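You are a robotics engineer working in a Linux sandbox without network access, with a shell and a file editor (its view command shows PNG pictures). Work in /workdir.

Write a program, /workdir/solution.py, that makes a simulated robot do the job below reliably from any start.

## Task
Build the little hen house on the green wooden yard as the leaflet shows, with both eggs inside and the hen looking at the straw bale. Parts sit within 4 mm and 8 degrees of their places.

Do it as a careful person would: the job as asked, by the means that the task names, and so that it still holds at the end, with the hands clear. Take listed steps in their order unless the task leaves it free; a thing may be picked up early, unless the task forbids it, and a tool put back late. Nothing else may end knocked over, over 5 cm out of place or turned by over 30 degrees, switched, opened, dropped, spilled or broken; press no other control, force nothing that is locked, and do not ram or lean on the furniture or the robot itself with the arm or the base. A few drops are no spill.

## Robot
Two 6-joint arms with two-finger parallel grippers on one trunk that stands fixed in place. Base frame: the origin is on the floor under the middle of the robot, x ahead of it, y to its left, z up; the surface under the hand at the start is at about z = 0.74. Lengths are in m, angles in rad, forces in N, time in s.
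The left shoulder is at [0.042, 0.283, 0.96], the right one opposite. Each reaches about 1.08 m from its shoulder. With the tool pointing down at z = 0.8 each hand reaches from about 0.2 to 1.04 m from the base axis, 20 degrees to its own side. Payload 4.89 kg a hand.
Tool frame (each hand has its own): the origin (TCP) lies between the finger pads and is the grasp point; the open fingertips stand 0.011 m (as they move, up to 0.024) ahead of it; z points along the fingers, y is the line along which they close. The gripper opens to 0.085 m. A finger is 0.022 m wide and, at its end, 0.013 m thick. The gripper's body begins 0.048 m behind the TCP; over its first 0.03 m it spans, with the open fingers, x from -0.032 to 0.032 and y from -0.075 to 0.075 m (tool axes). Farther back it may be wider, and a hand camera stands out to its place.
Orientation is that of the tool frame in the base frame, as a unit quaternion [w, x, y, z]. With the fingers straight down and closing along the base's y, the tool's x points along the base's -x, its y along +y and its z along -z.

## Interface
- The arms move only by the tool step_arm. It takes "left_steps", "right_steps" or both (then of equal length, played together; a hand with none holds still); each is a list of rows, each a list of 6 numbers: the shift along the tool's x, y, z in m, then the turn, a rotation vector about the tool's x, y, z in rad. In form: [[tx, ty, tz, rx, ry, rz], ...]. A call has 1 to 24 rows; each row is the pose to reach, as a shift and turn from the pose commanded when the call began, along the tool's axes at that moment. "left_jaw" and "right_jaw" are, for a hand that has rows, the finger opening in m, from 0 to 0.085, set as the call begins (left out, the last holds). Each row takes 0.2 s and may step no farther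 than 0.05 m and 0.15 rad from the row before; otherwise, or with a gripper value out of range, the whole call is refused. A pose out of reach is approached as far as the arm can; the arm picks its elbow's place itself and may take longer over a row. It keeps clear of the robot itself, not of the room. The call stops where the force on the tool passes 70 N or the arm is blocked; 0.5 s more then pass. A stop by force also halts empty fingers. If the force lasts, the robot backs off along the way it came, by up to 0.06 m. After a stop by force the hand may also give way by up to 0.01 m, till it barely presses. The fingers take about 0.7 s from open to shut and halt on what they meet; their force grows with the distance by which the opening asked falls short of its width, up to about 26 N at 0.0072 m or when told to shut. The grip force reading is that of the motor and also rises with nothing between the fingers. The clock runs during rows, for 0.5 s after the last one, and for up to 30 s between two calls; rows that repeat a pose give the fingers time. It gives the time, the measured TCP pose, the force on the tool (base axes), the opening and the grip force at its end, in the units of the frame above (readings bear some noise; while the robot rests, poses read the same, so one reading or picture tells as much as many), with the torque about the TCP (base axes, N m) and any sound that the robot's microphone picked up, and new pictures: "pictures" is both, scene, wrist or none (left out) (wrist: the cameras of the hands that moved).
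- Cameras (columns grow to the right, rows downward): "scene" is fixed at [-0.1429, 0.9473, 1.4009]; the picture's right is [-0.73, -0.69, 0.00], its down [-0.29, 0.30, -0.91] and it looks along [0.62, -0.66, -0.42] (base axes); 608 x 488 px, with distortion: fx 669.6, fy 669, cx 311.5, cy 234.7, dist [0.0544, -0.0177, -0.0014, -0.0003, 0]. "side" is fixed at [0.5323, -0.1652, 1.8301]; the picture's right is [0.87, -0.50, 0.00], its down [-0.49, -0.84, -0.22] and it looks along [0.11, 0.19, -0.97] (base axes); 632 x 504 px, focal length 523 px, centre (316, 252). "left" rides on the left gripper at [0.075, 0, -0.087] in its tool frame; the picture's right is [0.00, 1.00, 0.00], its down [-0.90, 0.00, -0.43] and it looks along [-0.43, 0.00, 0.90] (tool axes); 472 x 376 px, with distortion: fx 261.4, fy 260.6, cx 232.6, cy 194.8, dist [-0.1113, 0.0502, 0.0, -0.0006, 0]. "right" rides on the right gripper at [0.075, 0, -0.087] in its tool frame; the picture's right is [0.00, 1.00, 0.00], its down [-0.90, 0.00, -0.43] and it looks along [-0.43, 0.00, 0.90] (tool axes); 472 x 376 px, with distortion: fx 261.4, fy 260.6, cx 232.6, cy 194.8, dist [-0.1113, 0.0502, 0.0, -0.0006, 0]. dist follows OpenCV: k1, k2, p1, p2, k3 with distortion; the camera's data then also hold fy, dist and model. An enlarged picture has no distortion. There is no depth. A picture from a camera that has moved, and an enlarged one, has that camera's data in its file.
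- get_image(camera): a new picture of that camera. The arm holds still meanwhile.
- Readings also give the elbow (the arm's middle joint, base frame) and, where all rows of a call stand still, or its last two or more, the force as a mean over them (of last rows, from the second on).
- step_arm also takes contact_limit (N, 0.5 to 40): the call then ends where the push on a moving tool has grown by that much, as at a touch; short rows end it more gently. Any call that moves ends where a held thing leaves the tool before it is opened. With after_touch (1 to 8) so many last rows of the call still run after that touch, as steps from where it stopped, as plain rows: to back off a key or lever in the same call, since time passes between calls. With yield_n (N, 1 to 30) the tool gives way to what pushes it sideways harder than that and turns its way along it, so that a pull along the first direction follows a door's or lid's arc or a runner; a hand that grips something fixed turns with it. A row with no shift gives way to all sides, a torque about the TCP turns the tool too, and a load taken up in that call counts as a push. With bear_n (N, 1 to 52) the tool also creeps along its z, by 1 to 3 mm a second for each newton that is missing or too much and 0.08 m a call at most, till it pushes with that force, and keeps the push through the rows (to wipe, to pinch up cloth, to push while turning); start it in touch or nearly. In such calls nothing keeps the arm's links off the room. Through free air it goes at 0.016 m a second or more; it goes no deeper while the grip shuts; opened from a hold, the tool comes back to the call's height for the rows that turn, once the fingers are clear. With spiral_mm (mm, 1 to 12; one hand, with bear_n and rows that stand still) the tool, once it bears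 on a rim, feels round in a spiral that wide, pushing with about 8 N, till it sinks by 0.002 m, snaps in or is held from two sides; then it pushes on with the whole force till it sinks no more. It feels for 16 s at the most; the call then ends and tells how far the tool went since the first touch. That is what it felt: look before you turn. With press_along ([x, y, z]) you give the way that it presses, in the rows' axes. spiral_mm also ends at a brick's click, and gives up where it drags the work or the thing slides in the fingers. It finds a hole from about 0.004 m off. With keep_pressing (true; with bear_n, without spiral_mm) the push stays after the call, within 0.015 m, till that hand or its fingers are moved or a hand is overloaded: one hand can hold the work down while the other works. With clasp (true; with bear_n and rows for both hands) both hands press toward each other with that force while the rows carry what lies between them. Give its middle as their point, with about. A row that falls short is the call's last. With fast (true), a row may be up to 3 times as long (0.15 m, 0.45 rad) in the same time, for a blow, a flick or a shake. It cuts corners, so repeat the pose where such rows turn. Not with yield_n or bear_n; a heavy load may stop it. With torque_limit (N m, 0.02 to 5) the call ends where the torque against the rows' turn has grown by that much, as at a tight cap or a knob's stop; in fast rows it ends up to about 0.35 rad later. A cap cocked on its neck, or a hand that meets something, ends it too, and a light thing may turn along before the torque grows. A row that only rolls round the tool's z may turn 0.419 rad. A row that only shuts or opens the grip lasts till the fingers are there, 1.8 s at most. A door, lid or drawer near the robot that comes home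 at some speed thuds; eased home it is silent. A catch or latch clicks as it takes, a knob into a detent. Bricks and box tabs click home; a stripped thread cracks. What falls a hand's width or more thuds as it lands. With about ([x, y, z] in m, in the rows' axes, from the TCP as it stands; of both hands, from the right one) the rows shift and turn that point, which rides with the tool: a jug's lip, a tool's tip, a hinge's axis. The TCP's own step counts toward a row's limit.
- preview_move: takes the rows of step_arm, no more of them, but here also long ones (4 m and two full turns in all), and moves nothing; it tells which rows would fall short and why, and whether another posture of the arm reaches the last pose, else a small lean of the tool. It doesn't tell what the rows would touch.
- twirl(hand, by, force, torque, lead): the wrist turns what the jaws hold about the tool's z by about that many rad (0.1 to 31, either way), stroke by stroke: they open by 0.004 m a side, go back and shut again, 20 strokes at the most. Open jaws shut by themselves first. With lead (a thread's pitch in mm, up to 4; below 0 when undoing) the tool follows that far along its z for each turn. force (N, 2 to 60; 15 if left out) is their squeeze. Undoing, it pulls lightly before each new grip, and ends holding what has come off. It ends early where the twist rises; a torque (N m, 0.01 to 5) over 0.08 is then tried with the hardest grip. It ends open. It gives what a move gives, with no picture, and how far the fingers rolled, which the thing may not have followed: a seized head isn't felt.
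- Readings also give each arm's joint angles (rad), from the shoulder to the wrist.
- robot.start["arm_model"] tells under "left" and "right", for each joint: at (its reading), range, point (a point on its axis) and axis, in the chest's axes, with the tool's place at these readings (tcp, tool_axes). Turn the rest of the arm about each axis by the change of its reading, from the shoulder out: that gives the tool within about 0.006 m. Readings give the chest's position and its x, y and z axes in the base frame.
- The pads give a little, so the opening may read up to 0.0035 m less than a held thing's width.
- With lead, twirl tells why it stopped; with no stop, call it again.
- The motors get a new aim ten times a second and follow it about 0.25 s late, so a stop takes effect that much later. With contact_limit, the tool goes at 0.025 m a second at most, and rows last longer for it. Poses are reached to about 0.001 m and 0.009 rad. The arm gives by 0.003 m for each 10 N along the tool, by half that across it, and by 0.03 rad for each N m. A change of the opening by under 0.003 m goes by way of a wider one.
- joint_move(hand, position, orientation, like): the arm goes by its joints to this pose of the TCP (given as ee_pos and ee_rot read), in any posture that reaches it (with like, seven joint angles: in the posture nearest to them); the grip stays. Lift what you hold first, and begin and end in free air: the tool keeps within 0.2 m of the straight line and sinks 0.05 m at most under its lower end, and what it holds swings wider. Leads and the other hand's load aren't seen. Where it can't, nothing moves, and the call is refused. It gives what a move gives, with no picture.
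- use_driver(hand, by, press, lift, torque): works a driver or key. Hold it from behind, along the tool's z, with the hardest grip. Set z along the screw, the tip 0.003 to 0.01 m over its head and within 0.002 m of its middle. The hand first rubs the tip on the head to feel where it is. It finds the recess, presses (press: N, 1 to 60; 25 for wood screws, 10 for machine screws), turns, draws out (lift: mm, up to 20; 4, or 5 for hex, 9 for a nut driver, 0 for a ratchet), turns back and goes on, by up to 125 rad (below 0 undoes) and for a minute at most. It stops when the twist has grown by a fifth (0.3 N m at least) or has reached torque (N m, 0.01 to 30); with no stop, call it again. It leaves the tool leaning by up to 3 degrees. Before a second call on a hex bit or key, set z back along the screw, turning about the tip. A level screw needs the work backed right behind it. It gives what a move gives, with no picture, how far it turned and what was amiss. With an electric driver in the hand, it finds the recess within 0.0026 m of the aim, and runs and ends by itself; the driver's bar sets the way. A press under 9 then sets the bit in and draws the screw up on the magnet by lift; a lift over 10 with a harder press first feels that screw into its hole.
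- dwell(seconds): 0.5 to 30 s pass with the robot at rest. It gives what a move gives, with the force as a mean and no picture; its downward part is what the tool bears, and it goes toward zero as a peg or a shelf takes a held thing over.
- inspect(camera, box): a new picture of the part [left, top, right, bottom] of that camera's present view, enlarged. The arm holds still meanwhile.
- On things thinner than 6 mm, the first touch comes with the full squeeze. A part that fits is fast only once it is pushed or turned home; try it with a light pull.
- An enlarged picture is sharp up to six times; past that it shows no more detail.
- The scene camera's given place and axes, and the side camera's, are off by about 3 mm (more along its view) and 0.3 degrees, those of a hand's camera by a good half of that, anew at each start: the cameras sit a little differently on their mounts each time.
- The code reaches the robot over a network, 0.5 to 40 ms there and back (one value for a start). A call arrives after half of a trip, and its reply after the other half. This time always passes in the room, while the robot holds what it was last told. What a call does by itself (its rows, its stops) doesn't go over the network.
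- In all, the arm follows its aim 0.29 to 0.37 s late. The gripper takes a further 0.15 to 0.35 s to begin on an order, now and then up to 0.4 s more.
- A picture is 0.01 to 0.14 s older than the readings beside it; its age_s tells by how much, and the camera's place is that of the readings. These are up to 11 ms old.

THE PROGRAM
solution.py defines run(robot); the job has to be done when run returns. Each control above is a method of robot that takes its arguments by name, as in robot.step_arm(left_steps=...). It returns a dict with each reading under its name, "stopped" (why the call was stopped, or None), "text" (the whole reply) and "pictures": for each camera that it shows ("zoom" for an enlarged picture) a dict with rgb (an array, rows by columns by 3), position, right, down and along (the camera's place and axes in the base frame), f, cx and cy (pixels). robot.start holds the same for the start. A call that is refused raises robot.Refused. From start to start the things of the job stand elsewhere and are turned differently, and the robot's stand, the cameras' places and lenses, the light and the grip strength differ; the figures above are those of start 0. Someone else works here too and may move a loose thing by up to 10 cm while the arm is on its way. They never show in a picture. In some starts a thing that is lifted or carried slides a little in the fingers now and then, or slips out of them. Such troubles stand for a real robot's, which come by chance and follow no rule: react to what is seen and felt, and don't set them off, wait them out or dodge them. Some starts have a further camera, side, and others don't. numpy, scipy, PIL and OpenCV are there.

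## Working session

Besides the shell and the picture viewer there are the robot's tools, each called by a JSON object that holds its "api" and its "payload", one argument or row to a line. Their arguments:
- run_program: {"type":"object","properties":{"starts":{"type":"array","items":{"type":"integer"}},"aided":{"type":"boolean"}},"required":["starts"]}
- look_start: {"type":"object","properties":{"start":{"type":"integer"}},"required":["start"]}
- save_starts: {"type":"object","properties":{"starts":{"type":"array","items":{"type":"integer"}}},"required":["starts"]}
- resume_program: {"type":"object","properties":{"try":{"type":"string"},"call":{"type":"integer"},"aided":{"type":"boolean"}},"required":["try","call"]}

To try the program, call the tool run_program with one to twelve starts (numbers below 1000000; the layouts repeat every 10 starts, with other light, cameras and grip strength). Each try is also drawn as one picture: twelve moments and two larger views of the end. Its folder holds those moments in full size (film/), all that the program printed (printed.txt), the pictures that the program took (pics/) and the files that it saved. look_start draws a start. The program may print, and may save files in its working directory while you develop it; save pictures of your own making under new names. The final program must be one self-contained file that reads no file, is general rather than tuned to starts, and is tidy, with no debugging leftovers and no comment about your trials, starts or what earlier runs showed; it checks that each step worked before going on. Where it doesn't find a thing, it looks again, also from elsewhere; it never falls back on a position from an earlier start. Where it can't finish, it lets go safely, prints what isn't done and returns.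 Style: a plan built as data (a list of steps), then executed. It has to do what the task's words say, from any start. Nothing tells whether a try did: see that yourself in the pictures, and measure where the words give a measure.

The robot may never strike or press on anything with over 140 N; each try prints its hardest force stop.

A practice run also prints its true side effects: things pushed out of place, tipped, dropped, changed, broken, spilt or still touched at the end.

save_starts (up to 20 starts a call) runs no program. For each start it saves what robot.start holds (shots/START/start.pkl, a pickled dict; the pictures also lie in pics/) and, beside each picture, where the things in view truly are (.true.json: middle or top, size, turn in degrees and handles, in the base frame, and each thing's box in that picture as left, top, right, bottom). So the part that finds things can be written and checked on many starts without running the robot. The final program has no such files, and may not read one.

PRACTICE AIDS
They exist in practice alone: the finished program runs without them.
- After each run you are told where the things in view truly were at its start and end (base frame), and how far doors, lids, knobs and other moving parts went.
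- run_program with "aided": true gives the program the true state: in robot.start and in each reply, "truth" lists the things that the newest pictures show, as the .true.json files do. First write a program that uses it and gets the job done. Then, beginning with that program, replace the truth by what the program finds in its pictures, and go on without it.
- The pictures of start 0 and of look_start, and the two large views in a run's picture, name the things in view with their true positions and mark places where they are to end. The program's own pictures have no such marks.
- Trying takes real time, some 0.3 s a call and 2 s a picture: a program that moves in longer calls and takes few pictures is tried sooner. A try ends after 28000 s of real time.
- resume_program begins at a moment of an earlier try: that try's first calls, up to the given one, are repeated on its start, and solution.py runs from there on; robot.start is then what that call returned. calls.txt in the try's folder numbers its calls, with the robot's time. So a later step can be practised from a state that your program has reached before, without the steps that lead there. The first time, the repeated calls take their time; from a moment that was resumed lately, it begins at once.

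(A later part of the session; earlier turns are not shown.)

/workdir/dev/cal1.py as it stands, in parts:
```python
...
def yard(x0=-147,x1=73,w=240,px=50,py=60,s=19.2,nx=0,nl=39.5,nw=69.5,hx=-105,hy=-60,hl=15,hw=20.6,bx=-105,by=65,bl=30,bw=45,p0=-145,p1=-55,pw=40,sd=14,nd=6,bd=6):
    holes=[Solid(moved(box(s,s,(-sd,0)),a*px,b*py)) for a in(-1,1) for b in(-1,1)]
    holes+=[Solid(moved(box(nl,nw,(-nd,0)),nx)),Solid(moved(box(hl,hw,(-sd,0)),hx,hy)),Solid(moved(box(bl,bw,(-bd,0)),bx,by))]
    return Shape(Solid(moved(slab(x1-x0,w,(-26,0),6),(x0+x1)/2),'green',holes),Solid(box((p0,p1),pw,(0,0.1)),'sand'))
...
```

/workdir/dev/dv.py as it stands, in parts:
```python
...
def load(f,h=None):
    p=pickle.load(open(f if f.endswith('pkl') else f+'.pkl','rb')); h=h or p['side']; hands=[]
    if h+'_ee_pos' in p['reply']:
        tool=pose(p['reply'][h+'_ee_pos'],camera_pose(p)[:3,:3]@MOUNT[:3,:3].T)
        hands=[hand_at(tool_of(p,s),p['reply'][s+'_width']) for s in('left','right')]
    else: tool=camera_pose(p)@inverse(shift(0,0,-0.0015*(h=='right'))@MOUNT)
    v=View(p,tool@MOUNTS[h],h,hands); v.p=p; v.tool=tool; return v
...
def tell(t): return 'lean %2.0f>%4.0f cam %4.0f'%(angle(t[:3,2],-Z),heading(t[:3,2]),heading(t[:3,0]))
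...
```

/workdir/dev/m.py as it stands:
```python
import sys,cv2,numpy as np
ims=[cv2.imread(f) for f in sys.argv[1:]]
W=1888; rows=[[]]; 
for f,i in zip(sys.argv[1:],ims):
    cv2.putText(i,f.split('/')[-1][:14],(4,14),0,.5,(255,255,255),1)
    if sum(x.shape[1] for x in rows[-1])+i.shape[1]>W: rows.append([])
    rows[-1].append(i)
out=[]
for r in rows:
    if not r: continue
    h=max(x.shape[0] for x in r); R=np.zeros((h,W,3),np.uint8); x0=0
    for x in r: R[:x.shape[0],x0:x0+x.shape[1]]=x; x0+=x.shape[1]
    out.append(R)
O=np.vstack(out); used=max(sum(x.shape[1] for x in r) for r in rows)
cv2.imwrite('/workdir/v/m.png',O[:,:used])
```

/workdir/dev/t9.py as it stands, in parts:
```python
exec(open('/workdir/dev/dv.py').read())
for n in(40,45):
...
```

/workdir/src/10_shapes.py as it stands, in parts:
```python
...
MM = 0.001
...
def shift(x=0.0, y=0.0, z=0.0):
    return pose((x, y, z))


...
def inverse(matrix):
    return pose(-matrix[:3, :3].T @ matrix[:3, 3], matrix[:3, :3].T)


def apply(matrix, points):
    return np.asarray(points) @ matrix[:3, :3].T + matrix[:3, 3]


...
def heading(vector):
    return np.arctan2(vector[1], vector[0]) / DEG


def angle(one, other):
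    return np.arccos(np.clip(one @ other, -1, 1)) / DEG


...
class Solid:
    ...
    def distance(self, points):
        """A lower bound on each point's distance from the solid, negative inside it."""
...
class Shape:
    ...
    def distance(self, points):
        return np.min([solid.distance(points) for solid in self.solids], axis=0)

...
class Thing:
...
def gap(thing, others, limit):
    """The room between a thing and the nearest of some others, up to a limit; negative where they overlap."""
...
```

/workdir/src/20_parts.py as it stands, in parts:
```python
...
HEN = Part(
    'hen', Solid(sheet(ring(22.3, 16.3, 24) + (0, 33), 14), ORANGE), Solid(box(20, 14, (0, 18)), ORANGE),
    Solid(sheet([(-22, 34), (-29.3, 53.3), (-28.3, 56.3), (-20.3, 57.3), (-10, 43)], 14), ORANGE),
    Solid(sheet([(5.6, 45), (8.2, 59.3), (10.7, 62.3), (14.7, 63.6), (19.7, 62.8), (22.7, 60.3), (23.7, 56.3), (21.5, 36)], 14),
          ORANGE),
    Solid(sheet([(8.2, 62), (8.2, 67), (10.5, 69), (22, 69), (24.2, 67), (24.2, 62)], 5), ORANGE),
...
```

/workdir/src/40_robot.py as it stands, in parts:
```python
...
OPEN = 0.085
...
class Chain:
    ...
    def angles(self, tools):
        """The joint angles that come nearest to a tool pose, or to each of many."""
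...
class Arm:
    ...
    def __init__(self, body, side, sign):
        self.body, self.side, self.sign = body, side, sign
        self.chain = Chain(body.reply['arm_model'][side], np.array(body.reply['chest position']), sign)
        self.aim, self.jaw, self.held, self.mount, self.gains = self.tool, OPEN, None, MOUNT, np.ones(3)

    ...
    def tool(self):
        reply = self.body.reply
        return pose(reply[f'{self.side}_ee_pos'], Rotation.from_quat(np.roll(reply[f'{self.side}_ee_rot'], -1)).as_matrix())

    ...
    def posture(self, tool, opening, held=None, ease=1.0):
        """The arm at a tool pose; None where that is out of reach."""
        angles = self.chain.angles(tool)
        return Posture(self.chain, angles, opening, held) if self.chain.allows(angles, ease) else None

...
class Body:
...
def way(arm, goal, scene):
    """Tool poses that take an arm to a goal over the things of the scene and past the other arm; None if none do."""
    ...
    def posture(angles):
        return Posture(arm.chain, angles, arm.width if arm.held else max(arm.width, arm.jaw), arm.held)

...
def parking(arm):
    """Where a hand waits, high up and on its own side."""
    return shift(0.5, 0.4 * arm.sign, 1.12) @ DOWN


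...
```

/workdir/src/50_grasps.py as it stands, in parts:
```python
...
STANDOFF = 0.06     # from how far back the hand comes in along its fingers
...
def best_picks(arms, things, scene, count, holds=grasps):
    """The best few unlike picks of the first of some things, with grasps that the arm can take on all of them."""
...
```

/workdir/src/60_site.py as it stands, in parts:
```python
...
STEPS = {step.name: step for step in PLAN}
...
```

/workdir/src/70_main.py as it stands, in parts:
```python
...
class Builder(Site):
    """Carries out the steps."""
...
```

{"api": "run_program", "payload": {
  "starts": [41,42,44,46,48,50]
}}

```text
start 41: the program ran to its end; ended at 1940 s after 829 calls; force stops 0; side effects: none; picture: runs/013_start41/film.png
truly, at the start (base frame, m): grooved post middle [0.66, 0.252, 0.805], turned -90.0 degrees; grooved post middle [0.735, 0.252, 0.805], turned -90.0 degrees; grooved post middle [0.81, 0.252, 0.805], turned -90.0 degrees; grooved post middle [0.885, 0.252, 0.805], turned -90.0 degrees; plain wall middle [0.858, -0.185, 0.791], turned 0.0 degrees; window wall middle [0.858, -0.229, 0.791], turned 0.0 degrees; doorway wall middle [0.858, -0.273, 0.791], turned 0.0 degrees; window wall middle [0.858, -0.317, 0.791], turned 0.0 degrees; ceiling frame middle [0.684, 0.44, 0.753], turned -27.0 degrees; roof gable middle [0.858, -0.095, 0.786], turned 0.0 degrees; roof gable middle [0.858, -0.139, 0.786], turned 0.0 degrees; hen house roof middle [0.925, 0.434, 0.786], turned -93.0 degrees; weather vane middle [0.603, -0.202, 0.765], turned -147.0 degrees; nesting block middle [0.787, -0.394, 0.75], turned 22.0 degrees; wooden egg middle [0.73, -0.215, 0.776], turned -90.0 degrees; wooden egg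 middle [0.658, -0.215, 0.776], turned -90.0 degrees
truly, at the end (base frame, m): grooved post middle [0.725, 0.015, 0.809], turned -90.0 degrees; grooved post middle [0.725, 0.135, 0.809], turned -90.0 degrees; grooved post middle [0.825, 0.135, 0.809], turned -90.0 degrees; grooved post middle [0.825, 0.015, 0.809], turned -90.0 degrees; plain wall middle [0.824, 0.076, 0.813], turned 90.0 degrees; window wall middle [0.775, 0.135, 0.813], turned 0.0 degrees; doorway wall middle [0.725, 0.076, 0.813], turned 90.0 degrees; window wall middle [0.775, 0.015, 0.813], turned 0.0 degrees; ceiling frame middle [0.775, 0.076, 0.859], turned -90.0 degrees; roof gable middle [0.825, 0.076, 0.884], turned 90.0 degrees; roof gable middle [0.725, 0.076, 0.884], turned 90.0 degrees; hen house roof middle [0.834, -0.177, 0.801], turned 95.0 degrees; weather vane middle [0.603, -0.202, 0.765], turned -147.0 degrees; nesting block middle [0.775, 0.075, 0.778], turned 90.0 degrees; wooden egg middle [0.774, 0.091, 0.797], turned -89.0 degrees; wooden egg middle [0.775, 0.059, 0.797], turned -32.0 degrees
back wall: the right arm was stopped on its way
front wall: the doorway wall didn't come up freely
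front gable: the fingers missed the gable
weather vane: the right hand has no free way
weather vane: the right hand has no free way
weather vane: the right hand has no free way
weather vane: the right hand has no free way
weather vane: the right hand has no free way
weather vane: the right hand has no free way
weather vane: the right hand has no free way
weather vane: the right hand has no free way
weather vane: the right hand has no free way
weather vane: the right hand has no free way
weather vane: the right hand has no free way
weather vane: the right hand has no free way
Not done: weather vane.

start 42: the program ran to its end; ended at 5526 s after 1753 calls; force stops 0; side effects: none; picture: runs/013_start42/film.png
truly, at the start (base frame, m): grooved post middle [0.56, 0.302, 0.805], turned -90.0 degrees; grooved post middle [0.635, 0.302, 0.805], turned -90.0 degrees; grooved post middle [0.71, 0.302, 0.805], turned -90.0 degrees; grooved post middle [0.785, 0.302, 0.805], turned -90.0 degrees; plain wall middle [0.758, -0.135, 0.791], turned 0.0 degrees; window wall middle [0.758, -0.179, 0.791], turned 0.0 degrees; doorway wall middle [0.758, -0.223, 0.791], turned 0.0 degrees; window wall middle [0.758, -0.267, 0.791], turned 0.0 degrees; ceiling frame middle [0.572, 0.497, 0.753], turned 65.0 degrees; roof gable middle [0.758, -0.045, 0.786], turned 0.0 degrees; roof gable middle [0.758, -0.089, 0.786], turned 0.0 degrees; hen house roof middle [0.795, 0.533, 0.786], turned 14.0 degrees; weather vane middle [0.664, -0.214, 0.77], turned -92.0 degrees; nesting block middle [0.849, 0.058, 0.758], turned -140.0 degrees; wooden egg middle [0.63, -0.165, 0.776], turned -90.0 degrees; wooden egg middle [0.558, -0.165, 0.776], turned -90.0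 degrees
truly, at the end (base frame, m): grooved post middle [0.625, 0.065, 0.809], turned -90.0 degrees; grooved post middle [0.625, 0.185, 0.809], turned -90.0 degrees; grooved post middle [0.725, 0.185, 0.809], turned -90.0 degrees; grooved post middle [0.725, 0.065, 0.809], turned -90.0 degrees; plain wall middle [0.724, 0.124, 0.813], turned 90.0 degrees; window wall middle [0.675, 0.185, 0.813], turned 0.0 degrees; doorway wall middle [0.625, 0.125, 0.813], turned 90.0 degrees; window wall middle [0.675, 0.065, 0.813], turned 0.0 degrees; ceiling frame middle [0.567, 0.467, 0.753], turned 90.0 degrees; roof gable middle [0.758, -0.045, 0.786], turned 0.0 degrees; roof gable middle [0.758, -0.089, 0.786], turned 0.0 degrees; hen house roof middle [0.795, 0.533, 0.786], turned 14.0 degrees; weather vane middle [0.664, -0.215, 0.77], turned -94.0 degrees; nesting block middle [0.675, 0.125, 0.778], turned -90.0 degrees; wooden egg middle [0.675, 0.141, 0.797], turned -92.0 degrees; wooden egg middle [0.675, 0.108, 0.797], turned -30.0 degrees
ceiling frame: the place for the ceiling frame has moved
nest: the nest has to go in first
nest: the nest isn't to be seen
nest: the nest isn't to be seen
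nest: the nest isn't to be seen
nest: the nest isn't to be seen
nest: the nest isn't to be seen
nest: the nest isn't to be seen
nest: the nest isn't to be seen
nest: the nest isn't to be seen
nest: no hand can get at the nest
nest: no hand can get at the nest
nest: no hand can get at the nest
Not done: nest, left egg, right egg, back left post, back wall, left wall, ceiling frame, back gable, front gable, roof, straw bale, hen, weather vane.

start 44: the program ran to its end; ended at 2363 s after 995 calls; force stops 0; side effects: none; picture: runs/013_start44/film.png
truly, at the start (base frame, m): grooved post middle [0.61, 0.202, 0.805], turned -90.0 degrees; grooved post middle [0.685, 0.202, 0.805], turned -90.0 degrees; grooved post middle [0.76, 0.202, 0.805], turned -90.0 degrees; grooved post middle [0.835, 0.202, 0.805], turned -90.0 degrees; plain wall middle [0.808, -0.234, 0.791], turned 0.0 degrees; window wall middle [0.808, -0.278, 0.791], turned 0.0 degrees; doorway wall middle [0.808, -0.322, 0.791], turned 0.0 degrees; window wall middle [0.808, -0.366, 0.791], turned 0.0 degrees; ceiling frame middle [0.667, 0.339, 0.753], turned -95.0 degrees; roof gable middle [0.808, -0.145, 0.786], turned 0.0 degrees; roof gable middle [0.808, -0.189, 0.786], turned 0.0 degrees; hen house roof middle [0.841, 0.404, 0.786], turned 96.0 degrees; weather vane middle [0.908, -0.365, 0.751], turned -151.0 degrees; nesting block middle [0.676, -0.151, 0.758], turned 134.0 degrees; wooden egg middle [0.68, -0.265, 0.776], turned -90.0 degrees; wooden egg middle [0.608, -0.265, 0.776], turned -90.0 degrees
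truly, at the end (base frame, m): grooved post middle [0.675, -0.035, 0.809], turned -90.0 degrees; grooved post middle [0.675, 0.085, 0.809], turned -90.0 degrees; grooved post middle [0.775, 0.086, 0.809], turned -90.0 degrees; grooved post middle [0.775, -0.035, 0.809], turned -90.0 degrees; plain wall middle [0.688, -0.159, 0.75], turned 90.0 degrees; window wall middle [0.775, 0.036, 0.813], turned 90.0 degrees; doorway wall middle [0.808, -0.323, 0.791], turned 0.0 degrees; window wall middle [0.725, 0.086, 0.813], turned 0.0 degrees; ceiling frame middle [0.667, 0.339, 0.753], turned -95.0 degrees; roof gable middle [0.808, -0.145, 0.786], turned 0.0 degrees; roof gable middle [0.808, -0.189, 0.786], turned 0.0 degrees; hen house roof middle [0.841, 0.404, 0.786], turned 96.0 degrees; weather vane middle [0.908, -0.365, 0.751], turned -151.0 degrees; nesting block middle [0.725, 0.026, 0.778], turned 90.0 degrees; wooden egg middle [0.725, 0.042, 0.797], turned -92.0 degrees; wooden egg middle [0.725, 0.009, 0.797], turned -31.0 degrees
back wall: the back wall didn't go in
right wall: the window wall isn't to be seen
right wall: the window wall isn't to be seen
right wall: the window wall isn't to be seen
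back wall: the plain wall was hemmed in
right wall: the window wall isn't to be seen
right wall: the window wall isn't to be seen
right wall: the window wall isn't to be seen
right wall: the window wall isn't to be seen
right wall: the window wall isn't to be seen
right wall: the window wall isn't to be seen
right wall: the window wall isn't to be seen
right wall: the window wall isn't to be seen
right wall: the window wall isn't to be seen
Not done: right wall, front wall, ceiling frame, back gable, front gable, roof, straw bale, hen, weather vane.

start 46: the program ran to its end; ended at 5220 s after 1873 calls; force stops 0; side effects: none; picture: runs/013_start46/film.png
truly, at the start (base frame, m): grooved post middle [0.56, 0.252, 0.805], turned -90.0 degrees; grooved post middle [0.635, 0.252, 0.805], turned -90.0 degrees; grooved post middle [0.71, 0.252, 0.805], turned -90.0 degrees; grooved post middle [0.785, 0.252, 0.805], turned -90.0 degrees; plain wall middle [0.758, -0.185, 0.791], turned 0.0 degrees; window wall middle [0.758, -0.229, 0.791], turned 0.0 degrees; doorway wall middle [0.758, -0.273, 0.791], turned 0.0 degrees; window wall middle [0.758, -0.317, 0.791], turned 0.0 degrees; ceiling frame middle [0.593, 0.431, 0.753], turned -73.0 degrees; roof gable middle [0.758, -0.095, 0.786], turned 0.0 degrees; roof gable middle [0.758, -0.139, 0.786], turned 0.0 degrees; hen house roof middle [0.804, 0.441, 0.786], turned 16.0 degrees; weather vane middle [0.598, -0.156, 0.756], turned -68.0 degrees; nesting block middle [0.858, 0.007, 0.757], turned 59.0 degrees; wooden egg middle [0.63, -0.215, 0.776], turned -90.0 degrees; wooden egg middle [0.558, -0.215, 0.776], turned -90.0 degrees
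truly, at the end (base frame, m): grooved post middle [0.625, 0.015, 0.809], turned -90.0 degrees; grooved post middle [0.625, 0.135, 0.809], turned -90.0 degrees; grooved post middle [0.725, 0.135, 0.809], turned -90.0 degrees; grooved post middle [0.725, 0.015, 0.809], turned -90.0 degrees; plain wall middle [0.725, 0.076, 0.813], turned 90.0 degrees; window wall middle [0.676, 0.136, 0.813], turned 0.0 degrees; doorway wall middle [0.625, 0.076, 0.813], turned 90.0 degrees; window wall middle [0.676, 0.015, 0.813], turned 0.0 degrees; ceiling frame middle [0.675, 0.076, 0.859], turned -90.0 degrees; roof gable middle [0.725, 0.076, 0.884], turned 91.0 degrees; roof gable middle [0.625, 0.076, 0.884], turned 90.0 degrees; hen house roof middle [0.711, -0.168, 0.801], turned -88.0 degrees; weather vane middle [0.598, -0.156, 0.756], turned -68.0 degrees; nesting block middle [0.675, 0.075, 0.778], turned 90.0 degrees; wooden egg middle [0.675, 0.091, 0.797], turned -90.0 degrees; wooden egg middle [0.676, 0.058, 0.797], turned -35.0 degrees
left wall: the fingers missed the window wall
straw bale: the straw bale didn't go in
weather vane: the fingers missed the weather vane
nest: the nest isn't to be seen
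nest: the nest isn't to be seen
nest: the nest isn't to be seen
nest: the nest isn't to be seen
nest: the nest isn't to be seen
nest: the nest isn't to be seen
nest: the nest isn't to be seen
nest: the nest isn't to be seen
nest: the nest isn't to be seen
nest: the nest isn't to be seen
nest: the nest isn't to be seen
nest: the nest isn't to be seen
Not done: nest, left egg, right egg, front right post, front wall, roof, weather vane.

start 48: the program ran to its end; ended at 5720 s after 1947 calls; force stops 1, the hardest at 77 N; side effects: none; picture: runs/013_start48/film.png
truly, at the start (base frame, m): grooved post middle [0.61, 0.102, 0.805], turned -90.0 degrees; grooved post middle [0.685, 0.102, 0.805], turned -90.0 degrees; grooved post middle [0.76, 0.102, 0.805], turned -90.0 degrees; grooved post middle [0.835, 0.102, 0.805], turned -90.0 degrees; plain wall middle [0.808, -0.334, 0.791], turned 0.0 degrees; window wall middle [0.808, -0.378, 0.791], turned 0.0 degrees; doorway wall middle [0.808, -0.422, 0.791], turned 0.0 degrees; window wall middle [0.808, -0.466, 0.791], turned 0.0 degrees; ceiling frame middle [0.638, 0.245, 0.753], turned -90.0 degrees; roof gable middle [0.808, -0.245, 0.786], turned 0.0 degrees; roof gable middle [0.808, -0.289, 0.786], turned 0.0 degrees; hen house roof middle [0.864, 0.274, 0.789], turned -70.0 degrees; weather vane middle [0.832, -0.179, 0.756], turned -75.0 degrees; nesting block middle [0.932, -0.151, 0.75], turned -78.0 degrees; wooden egg middle [0.68, -0.365, 0.776], turned -90.0 degrees; wooden egg middle [0.608, -0.365, 0.776], turned -90.0 degrees
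truly, at the end (base frame, m): grooved post middle [0.675, -0.135, 0.809], turned -90.0 degrees; grooved post middle [0.675, -0.015, 0.809], turned -90.0 degrees; grooved post middle [0.775, -0.015, 0.809], turned -90.0 degrees; grooved post middle [0.775, -0.135, 0.809], turned -90.0 degrees; plain wall middle [0.775, -0.074, 0.813], turned 90.0 degrees; window wall middle [0.726, -0.014, 0.813], turned 0.0 degrees; doorway wall middle [0.675, -0.074, 0.813], turned 90.0 degrees; window wall middle [0.725, -0.135, 0.813], turned 0.0 degrees; ceiling frame middle [0.725, -0.074, 0.859], turned -90.0 degrees; roof gable middle [0.776, -0.074, 0.884], turned 90.0 degrees; roof gable middle [0.675, -0.074, 0.884], turned 90.0 degrees; hen house roof middle [0.76, -0.318, 0.801], turned 88.0 degrees; weather vane middle [0.658, -0.263, 0.756], turned -106.0 degrees; nesting block middle [0.725, -0.075, 0.778], turned -90.0 degrees; wooden egg middle [0.725, -0.059, 0.797], turned -90.0 degrees; wooden egg middle [0.725, -0.092, 0.797], turned -33.0 degrees
right wall: the fingers missed the window wall
right wall: the fingers missed the window wall
right wall: the fingers missed the window wall
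right wall: the fingers missed the window wall
right wall: the fingers missed the window wall
weather vane: the right hand has no free way
nest: the nest has to go in first
nest: the nest isn't to be seen
nest: the nest isn't to be seen
nest: the nest isn't to be seen
nest: the nest isn't to be seen
nest: the nest isn't to be seen
nest: the nest isn't to be seen
nest: the nest isn't to be seen
nest: the nest isn't to be seen
nest: the yard isn't to be seen
nest: the yard isn't to be seen
nest: the left hand has no free way
Not done: nest, left egg, right egg, back left post, back right post, back wall, left wall, roof, weather vane.

start 50: the program ran to its end; ended at 2732 s after 1084 calls; force stops 0; side effects: none; picture: runs/013_start50/film.png
truly, at the start (base frame, m): grooved post middle [0.61, 0.202, 0.805], turned -90.0 degrees; grooved post middle [0.685, 0.202, 0.805], turned -90.0 degrees; grooved post middle [0.76, 0.202, 0.805], turned -90.0 degrees; grooved post middle [0.835, 0.202, 0.805], turned -90.0 degrees; plain wall middle [0.808, -0.235, 0.791], turned 0.0 degrees; window wall middle [0.808, -0.279, 0.791], turned 0.0 degrees; doorway wall middle [0.808, -0.323, 0.791], turned 0.0 degrees; window wall middle [0.808, -0.367, 0.791], turned 0.0 degrees; ceiling frame middle [0.669, 0.388, 0.753], turned 20.0 degrees; roof gable middle [0.808, -0.145, 0.786], turned 0.0 degrees; roof gable middle [0.808, -0.189, 0.786], turned 0.0 degrees; hen house roof middle [0.849, 0.422, 0.786], turned 92.0 degrees; weather vane middle [0.584, -0.122, 0.756], turned -77.0 degrees; nesting block middle [0.874, -0.067, 0.758], turned 94.0 degrees; wooden egg middle [0.68, -0.265, 0.776], turned -90.0 degrees; wooden egg middle [0.608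, -0.265, 0.776], turned -90.0 degrees
truly, at the end (base frame, m): grooved post middle [0.675, -0.035, 0.809], turned -90.0 degrees; grooved post middle [0.675, 0.085, 0.809], turned -90.0 degrees; grooved post middle [0.775, 0.085, 0.809], turned -90.0 degrees; grooved post middle [0.775, -0.035, 0.809], turned -90.0 degrees; plain wall middle [0.775, 0.026, 0.813], turned 90.0 degrees; window wall middle [0.725, 0.086, 0.813], turned 0.0 degrees; doorway wall middle [0.675, 0.026, 0.813], turned 90.0 degrees; window wall middle [0.725, -0.035, 0.813], turned 0.0 degrees; ceiling frame middle [0.726, 0.025, 0.859], turned -90.0 degrees; roof gable middle [0.775, 0.025, 0.884], turned 90.0 degrees; roof gable middle [0.675, 0.026, 0.885], turned 90.0 degrees; hen house roof middle [0.723, 0.026, 0.896], turned 90.0 degrees; weather vane middle [0.723, 0.025, 0.951], turned -90.0 degrees; nesting block middle [0.725, 0.025, 0.778], turned 90.0 degrees; wooden egg middle [0.726, 0.041, 0.797], turned -89.0 degrees; wooden egg middle [0.726, 0.008, 0.797], turned -34.0 degrees
front left post: the front left post didn't go in
straw bale: the straw bale won't go in
straw bale: the left arm was stopped on its way
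hen: the hen didn't go in
roof: the roof has to go in first
weather vane: the weather vane was hemmed in
The hen house is built.
```

```bash
cd /workdir; cat > dev/lg.sh <<'E'
#!/bin/bash
# dev/lg.sh run_start from-pattern [n]
grep -v "^.\{10\} *like\|  fit \[" runs/$1/log.txt | sed "s/{'contact_limit': \([0-9]*\)}/cl\1/; s/  */ /g; s/ov\///" | awk -v p="$2" -v n="${3:-60}" '$0~p&&!s{s=1} s&&c++<n' | cut -c1-${W:-175}
E
chmod +x dev/lg.sh; grep -c . runs/013_*/log.txt; tail -qn1 runs/013_*/log.txt; grep "build ====\|TROUBLE" runs/013_start41/log.txt | cut -c1-100 | head -30; dev/lg.sh 013_start41 "== roof" 50
```

```text
runs/013_start41/log.txt:522
runs/013_start42/log.txt:838
runs/013_start44/log.txt:556
runs/013_start46/log.txt:967
runs/013_start48/log.txt:1057
runs/013_start50/log.txt:666
1940/ 450 yard [774.94  74.98 773.74] real 2812 calls 829
5526/2075 yard [674.77 124.96 773.69] real 8850 calls 1753
2363/1066 yard [724.86  25.13 773.68] real 4005 calls 995
5220/1445 yard [674.95  74.37 774.25] real 7919 calls 1873
5720/1681 yard [724.77 -75.05 488.18] real 8862 calls 1947
2732/ 624 yard [724.9   24.56 773.63] real 4145 calls 1084
 414/ 147 build ======== nest call 124
 474/ 156 build ======== left egg call 156
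 527/ 162 build ======== right egg call 187
 580/ 169 build ======== back left post call 218
 631/ 173 build ======== back right post call 248
 674/ 176 build ======== front left post call 273
 731/ 179 build ======== front right post call 312
 779/ 183 build ======== back wall call 341
 808/ 186  TROUBLE the right arm was stopped on its way
1016/ 248 build ======== back wall call 420
1132/ 275 build ======== left wall call 467
1192/ 282 build ======== right wall call 497
1246/ 285 build ======== front wall call 527
1268/ 288   TROUBLE the doorway wall didn't come up freely
1268/ 288  TROUBLE the doorway wall didn't come up freely
1370/ 315 build ======== front wall call 569
1422/ 319 build ======== ceiling frame call 596
1479/ 328 build ======== back gable call 628
1527/ 333 build ======== front gable call 655
1544/ 333   TROUBLE the fingers missed the gable
1544/ 333  TROUBLE the fingers missed the gable
1642/ 366 build ======== front gable call 694
1693/ 371 build ======== roof call 725
1747/ 378 build ======== straw bale call 754
1832/ 403 build ======== hen call 797
1922/ 442 build ======== weather vane call 826
1922/ 445   TROUBLE the right hand has no free way
1922/ 445  TROUBLE the right hand has no free way
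1922/ 445   TROUBLE the right hand has no free way
1922/ 445  TROUBLE the right hand has no free way
1693/ 371 build ======== roof call 725
1693/ 374 pick_up left cost 72(21) w 16 tip [0. 0. 2.] lean 3>-86 cam 177
1707/ 374 measure roof share 0.86 w 570 moved [-0.47 -0.58 0.7 ] [ 0. 0.14 -0.05] [149.1 359.6 30. ] tilt 2.6 yaw 177.5 143_roof
1717/ 374 move l cl20 tip [149.4 360.4 63.7] tilt 2.5 yaw 177.4 F [-0.3, 0.4, -1.1] w 16.3 
1717/ 374 pick_up -> width 16.3
1729/ 376 measure roof share 0.52 w 329 moved [-0.13 0.01 0.15] [ 0.15 -0.02 -0.13] [ 1.5 -4.6 171.3] tilt 0.2 yaw 179.2 144_roof
1729/ 377 insert lean 0>107 cam 179
1733/ 377 move l cl3 tip [ 0.5 -0.8 156.1] tilt 0.1 yaw 179.2 F [0.1, 1.0, -0.5] w 16.3 
1741/ 377 move l cl3 tip [ 0.5 -0.4 150.4] tilt 0.2 yaw 179.2 F [0.0, 0.2, -0.7] w 16.3 
1742/ 377 move l cl6 tip [ 0.3 -0.2 143.9] tilt 0.1 yaw 179.2 F [-0.3, 0.3, -0.9] w 16.3 
1743/ 377 move l cl6 tip [ 0.5 -0.2 140.2] tilt 0.2 yaw 179.3 F [0.0, -0.7, 1.4] w 16.3 
1743/ 377 insert -> True
1747/ 378 measure roof share 0.60 w 557 moved [-0.17 0.2 -0.2 ] [0.03 0.11 0.11] [ 0.4 -0. 140. ] tilt 0.1 yaw 179.4 146_roof
1747/ 378 build ======== straw bale call 754
1747/ 399 pick_up left cost 71(21) w 44 tip [ 0. 0. 17.] lean 1>-51 cam 125
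1778/ 399 measure straw bale share 0.63 w 52 moved [-0.38 0. -0.11] [-0.05 -0.19 -0. ] [-144.1 -177.2 3.1] tilt 178.5 yaw -54.8 147_straw_bale
1788/ 400 move l cl20 tip [-144.2 -177.7 29.9] tilt 178.4 yaw -54.9 F [0.4, 1.4, 0.4] w 44.0 
1788/ 400 pick_up -> width 44.0
1800/ 402 measure straw bale share 0.49 w 61 moved [-0.31 -0.12 -0.11] [-0.09 3.42 0.6 ] [-102.7 62.1 47.9] tilt 176.3 yaw -0.7 148_straw_bale
1800/ 402 insert lean 3>-4 cam -180
1806/ 402 move l cl3 tip [-104.6 65.5 32.9] tilt 179.8 yaw -0.0 F [0.0, 0.7, -0.7] w 44.0 
1815/ 402 move l cl3 tip [-105.2 65. 28.5] tilt 179.8 yaw -0.0 F [1.7, -0.2, -1.2] w 44.0 CONTACT
1826/ 402 move l cl3 tip [-105. 65.4 26.8] tilt 179.8 yaw -0.0 F [0.0, 0.6, -0.1] w 44.0 
1827/ 402 move l cl6 tip [-105. 65.2 25.8] tilt 179.8 yaw -0.0 F [0.5, -0.1, 0.5] w 44.0 
1828/ 402 move l cl6 tip [-105. 65.1 22.9] tilt 179.8 yaw -0.0 F [0.7, 0.2, 1.0] w 44.0 CONTACT
1828/ 402 insert -> True
1832/ 403 measure straw bale share 0.66 w 104 moved [-1.05 -0.48 -0.87] [-1.36 -0.54 -0.56] [-106.2 65. 22. ] tilt 178.4 yaw -0.6 150_straw_bale
1832/ 403 build ======== hen call 797
1832/ 438 pick_up right cost 106(24) w 14 tip [ 1. 0. 34.] lean 59>-90 cam 90
1876/ 439 measure hen share 0.46 w 30 moved [-0.09 -0.43 0.87] [ 0.15 -0.55 0.07] [-115.9 -369.2 -20.2] tilt 1.4 yaw -89.6 151_hen
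1885/ 439 move r cl20 tip [-115.5 -368.6 13.6] tilt 1.5 yaw -89.7 F [0.7, -0.5, -0.4] w 14.1 
1885/ 439 pick_up -> width 14.1
1904/ 441 measure hen share 0.51 w 82 moved [-0.92 0.21 0.8 ] [ 0.91 -0.93 -0.76] [-104. -57.8 19.5] tilt 1.1 yaw 89.3 152_hen
1904/ 442 insert lean 59>91 cam -92
1910/ 442 move r cl3 tip [-104.8 -59.9 2.3] tilt 0.2 yaw 89.9 F [-0.3, -1.3, -0.9] w 14.1 
1913/ 442 move r cl3 tip [-104.7 -59.3 -2.4] tilt 0.2 yaw 89.8 F [0.4, 0.0, 0.4] w 14.1 CONTACT
1914/ 442 move r cl6 tip [-104.8 -59.4 -9. ] tilt 0.5 yaw 89.8 F [2.7, -0.2, 1.6] w 14.1 
1916/ 442 move r cl6 tip [-104.9 -59.2 -12.7] tilt 0.6 yaw 89.9 F [0.8, -0.6, 0.6] w 14.1 CONTACT
1917/ 442 move r cl12 tip [-105. -59.4 -12.8] tilt 0.4 yaw 89.7 F [1.2, 0.2, 0.4] w 14.1 
1918/ 442 move r cl12 tip [-105. -59.3 -12.8] tilt 0.7 yaw 89.7 F [2.4, 1.4, 5.4] w 14.1 
1918/ 442 insert -> True
1922/ 442 measure hen share 0.51 w 93 moved [ 0.09 -0.44 0.62] [-0.4 -0.72 -0.13] [-104.5 -60. -12.2] tilt 1.4 yaw 89.5 154_hen
1922/ 442 build ======== weather vane call 826
1922/ 444 pick_up left cost 88(36) w 3 tip [-0. 0. 11.] lean 0>168 cam 32
1922/ 445 TROUBLE the right hand has no free way
1922/ 445 TROUBLE the right hand has no free way
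1922/ 445 recover 
1922/ 445 follow_yard 
1922/ 445 TROUBLE the right hand has no free way
1922/ 445 TROUBLE the right hand has no free way
```

View /workdir/runs/013_start41/film.png

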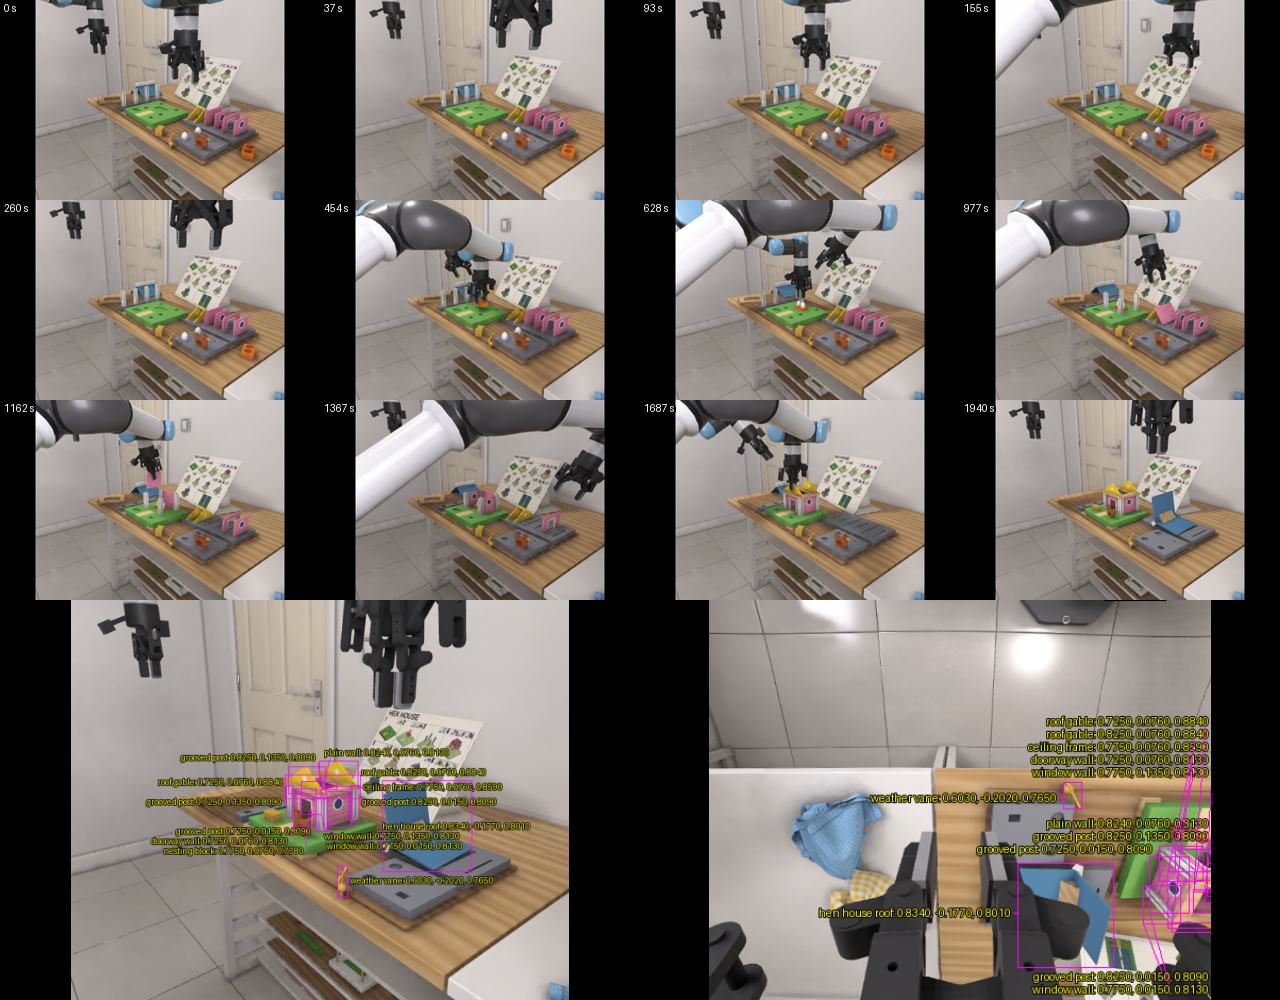

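```bash
cd /workdir; python3 dev/m.py runs/013_start41/ov/{146,148,150,151,152,154}*.jpg; for r in 46 48 50; do echo; echo $r; grep -A3 "== roof\|== straw\|== hen" runs/013_start$r/log.txt | grep "build\|pick_up [lr]" | cut -c1-120; done
```

```text
46
1402/ 256 build ======== roof call 656
1402/ 259  pick_up left cost 67(21) w 16 tip [0. 0. 2.] lean 3>-162 cam 106
1467/ 263 build ======== straw bale call 694
1467/ 291  pick_up right cost 67(24) w 44 tip [-4.  0. 17.] lean 1>-32 cam 163
1605/ 325 build ======== straw bale call 741
1643/ 328 build ======== hen call 765
1643/ 368  pick_up right cost 102(24) w 14 tip [ 1.  0. 34.] lean 60>-90 cam 89

48
1746/ 345 build ======== roof call 745
1746/ 348  pick_up left cost 73(21) w 16 tip [0. 0. 2.] lean 5>-148 cam -160
1803/ 352 build ======== straw bale call 777
1803/ 371  pick_up right cost 68(25) w 44 tip [ 0.  0. 20.] lean 1>51 cam -152
1941/ 381 build ======== hen call 837
1941/ 411  pick_up right cost 100(24) w 14 tip [ 1.  0. 34.] lean 60>-91 cam 89

50
1187/ 213 build ======== roof call 535
1187/ 216  pick_up left cost 69(21) w 16 tip [0. 0. 2.] lean 2>-84 cam -178
1242/ 220 build ======== straw bale call 564
1242/ 251  pick_up right cost 73(31) w 44 tip [-4.  0. 22.] lean 1>-48 cam -155
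1587/ 306 build ======== straw bale call 669
1587/ 316  pick_up left cost 64(21) w 44 tip [ 0.  0. 14.] lean 1>2 cam -179
1732/ 347 build ======== straw bale call 713
1732/ 356  pick_up left cost 65(21) w 44 tip [ 0.  0. 14.] lean 2>0 cam -179
1796/ 360 build ======== hen call 744
1796/ 394  pick_up right cost 102(24) w 14 tip [ 1.  0. 34.] lean 60>-90 cam 89
2040/ 444 build ======== roof call 829
2252/ 502 build ======== roof call 900
2252/ 512  pick_up right cost 52(26) w 4 tip [  0.  50. -32.] lean 12>-86 cam -176
2350/ 520 build ======== hen call 942
2350/ 525  pick_up right cost 89(24) w 14 tip [ 1.  0. 34.] lean 6>-76 cam -89
```

View /workdir/v/m.png

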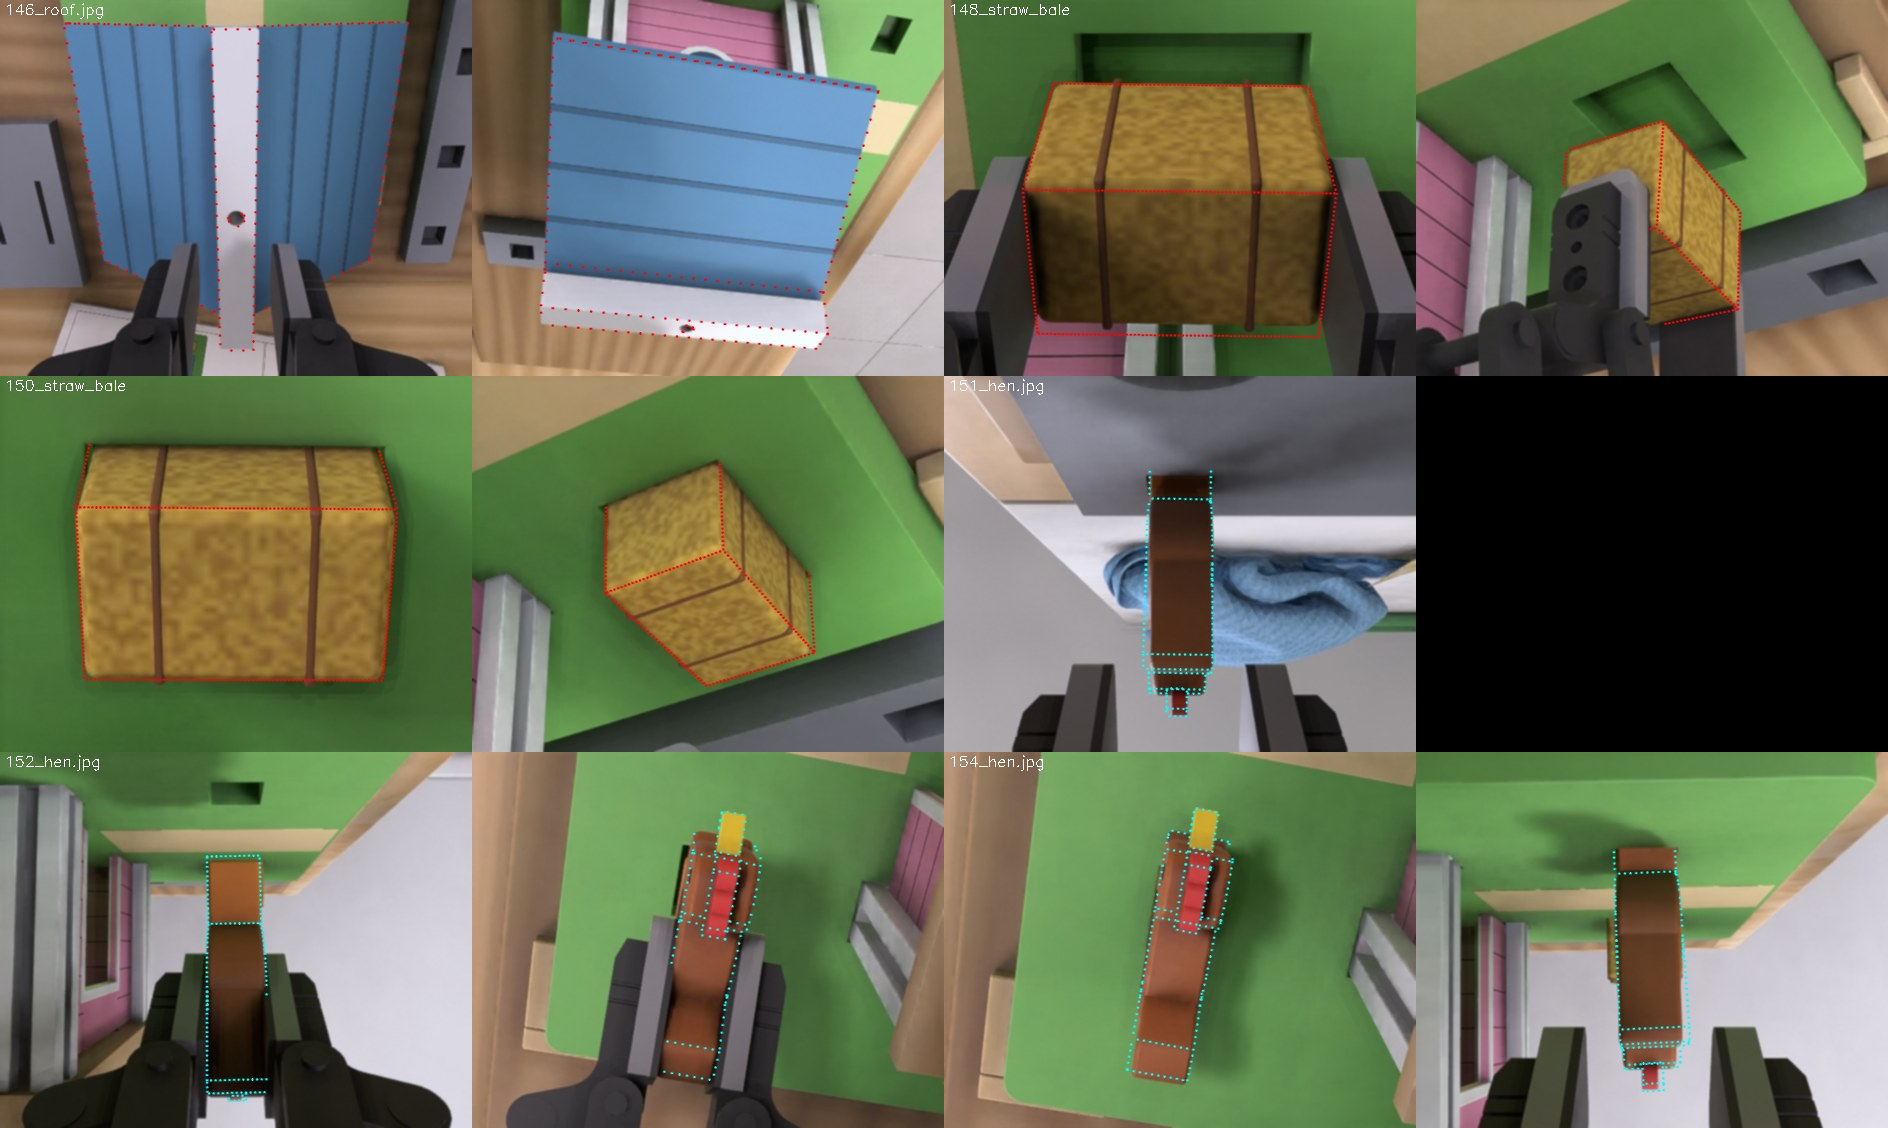

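```bash
cd /workdir; cat >> dev/dv.py <<'E'
def restore(folder,call):
    class R: start=pickle.load(open(folder+'/start.pkl','rb'))
    b=Builder(R); s=pickle.load(open(folder+'/state_%04d.pkl'%call,'rb')); mk=lambda k: Thing(globals()[k[0]],k[1])
    b.fixed,b.loose,b.built=[mk(k) for k in s['fixed']],[mk(k) for k in s['loose']],{n:mk(k) for n,k in s['built'].items()}; b.yard=b.fixed[0]
    for a,(aim,jaw,mount,gains,held,src) in zip(b.arms,s['arms']):
        a.jaw,a.mount,a.gains,a.held=jaw,mount,gains,mk(held) if held else None; put(a,aim,jaw)
    return b
def put(a,tool,w):
    r=a.body.reply=dict(a.body.reply); a.aim=tool; r[a.side+'_ee_pos']=tool[:3,3]; r[a.side+'_ee_rot']=np.roll(Rotation.from_matrix(tool[:3,:3]).as_quat(),1); r[a.side+'_width']=w
def rel(b,m):
    m=inverse(b.yard.pose)@m; return '%s tilt %.1f yaw %.1f'%((m[:3,3]/MM).round(1),angle(m[:3,2],Z),heading(m[:3,0]))
E
cat > dev/t10.py <<'E'
exec(open('/workdir/dev/dv.py').read())
b=restore('/workdir/runs/013_start41',797); step=STEPS['hen']; hen=[t for t in b.loose if t.shape is HEN][0]
place=Thing(HEN,b.place(step)); t=time.time(); p=best_picks(b.arms,[hen,place],b.scene,1)[0]; print(time.time()-t,tell(p.tool))
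roof=b.built['roof']; a=p.arm; put(a.other,parking(a.other),OPEN)
def show(rows,held=None):
    for m in rows:
        P=a.posture(m,0.03,held,ease=-0.3); d=roof.shape.distance(apply(inverse(roof.pose),P.balls))
        print((apply(inverse(b.yard.pose),m[:3,3])/MM).round(),tell(m),'q',a.chain.angles(m),'ball',d.argmin(),round(d.min()/MM),'hand',round(gap(P.things[0],[roof],.1)/MM))
rows=way(a,p.tool@shift(z=-STANDOFF),b.scene); show(rows[-16:]); print('in'); show([p.tool@shift(z=-k) for k in(.03,0)])
print(b.arms[0].body.robot.start['arm_model']['right'])
E
python3 dev/t10.py; sed -n 797,812p runs/013_start41/calls.txt | tr '\n' ';'
```

```text
33.36508345603943 lean 59> -90 cam   90
[-134. -248.  172.] lean 37> -91 cam  124 q [0.4  0.57 1.39 1.67 2.15 1.56] ball 25 212 hand 100
[-133. -257.  179.] lean 40> -91 cam  120 q [0.4  0.58 1.37 1.61 2.2  1.67] ball 25 212 hand 100
[-132. -265.  187.] lean 43> -92 cam  116 q [0.4  0.59 1.35 1.56 2.24 1.77] ball 25 212 hand 100
[-130. -273.  195.] lean 47> -91 cam  112 q [0.4  0.6  1.33 1.51 2.29 1.87] ball 25 213 hand 100
[-127. -280.  204.] lean 50> -91 cam  108 q [0.41 0.61 1.31 1.46 2.34 1.97] ball 25 213 hand 100
[-124. -287.  214.] lean 53> -91 cam  103 q [0.41 0.61 1.29 1.4  2.39 2.07] ball 25 214 hand 100
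[-121. -292.  223.] lean 56> -90 cam   97 q [0.41 0.62 1.27 1.35 2.43 2.17] ball 24 214 hand 100
[-117. -298.  233.] lean 59> -90 cam   90 q [0.41 0.63 1.25 1.3  2.48 2.27] ball 24 213 hand 100
[-117. -298.  211.] lean 59> -90 cam   90 q [0.41 0.65 1.28 1.34 2.48 2.27] ball 24 195 hand 100
[-117. -298.  189.] lean 59> -90 cam   90 q [0.41 0.67 1.3  1.39 2.48 2.27] ball 23 176 hand 98
[-117. -298.  167.] lean 59> -90 cam   90 q [0.41 0.69 1.33 1.44 2.48 2.27] ball 23 158 hand 80
[-117. -298.  145.] lean 59> -90 cam   90 q [0.41 0.71 1.35 1.48 2.48 2.27] ball 23 141 hand 64
[-117. -298.  122.] lean 59> -90 cam   90 q [0.41 0.74 1.36 1.52 2.48 2.27] ball 23 126 hand 59
[-117. -298.  100.] lean 59> -90 cam   90 q [0.41 0.77 1.38 1.56 2.48 2.27] ball 23 113 hand 59
[-117. -298.   78.] lean 59> -90 cam   90 q [0.41 0.8  1.39 1.61 2.48 2.27] ball 23 99 hand 64
[-117. -298.   56.] lean 59> -90 cam   90 q [0.41 0.83 1.4  1.64 2.48 2.27] ball 23 81 hand 54
in
[-117. -323.   41.] lean 59> -90 cam   90 q [0.38 0.83 1.46 1.75 2.5  2.22] ball 23 82 hand 71
[-117. -349.   25.] lean 59> -90 cam   90 q [0.34 0.83 1.52 1.85 2.52 2.17] ball 23 84 hand 96
{'at': [0.10856, 0.30648, 0.0, 1.59017, 1.89682, 1.5708, 0.10856], 'range': [[-2.96706, 2.96706], [-1.65806, 1.95477], [0.0, 0.0], [0.03491, 2.86234], [-1.15192, 4.76475], [-2.96706, 2.96706], [-3.05433, 3.05433]], 'point': [[0.06, -0.42, 0.0], [0.0451, -0.2828, 0.0], [0.0451, -0.2828, 0.0], [0.1867, -0.3992, 0.4052], [0.5559, -0.3589, 0.2797], [0.5421, -0.2327, 0.2797], [0.6416, -0.2218, 0.1797]], 'axis': [[0.0, 0.0, 1.0], [-0.1083, 0.9941, 0.0], [0.0, 0.0, 0.0], [-0.1083, 0.9941, 0.0], [0.1083, -0.9941, 0.0], [-0.9941, -0.1083, -0.0001], [0.0001, 0.0, -1.0]], 'slides': [False, False, False, False, False, False, False], 'tcp': [0.6416, -0.2218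, 0.0377], 'tool_axes': [[-1.0, 0.0, -0.0001], [0.0, 1.0, 0.0], [0.0001, 0.0, -1.0]]}
797 1832.5 s inspect;798 1866.7 s step_arm;799 1872.3 s step_arm;800 1876.1 s step_arm;801 1876.1 s inspect;802 1877.4 s step_arm;803 1881.2 s step_arm;804 1883.0 s step_arm;805 1885.0 s step_arm;806 1890.8 s step_arm;807 1896.2 s step_arm;808 1897.6 s step_arm;809 1897.6 s inspect;810 1904.0 s step_arm;811 1904.0 s inspect;812 1904.0 s inspect;
```

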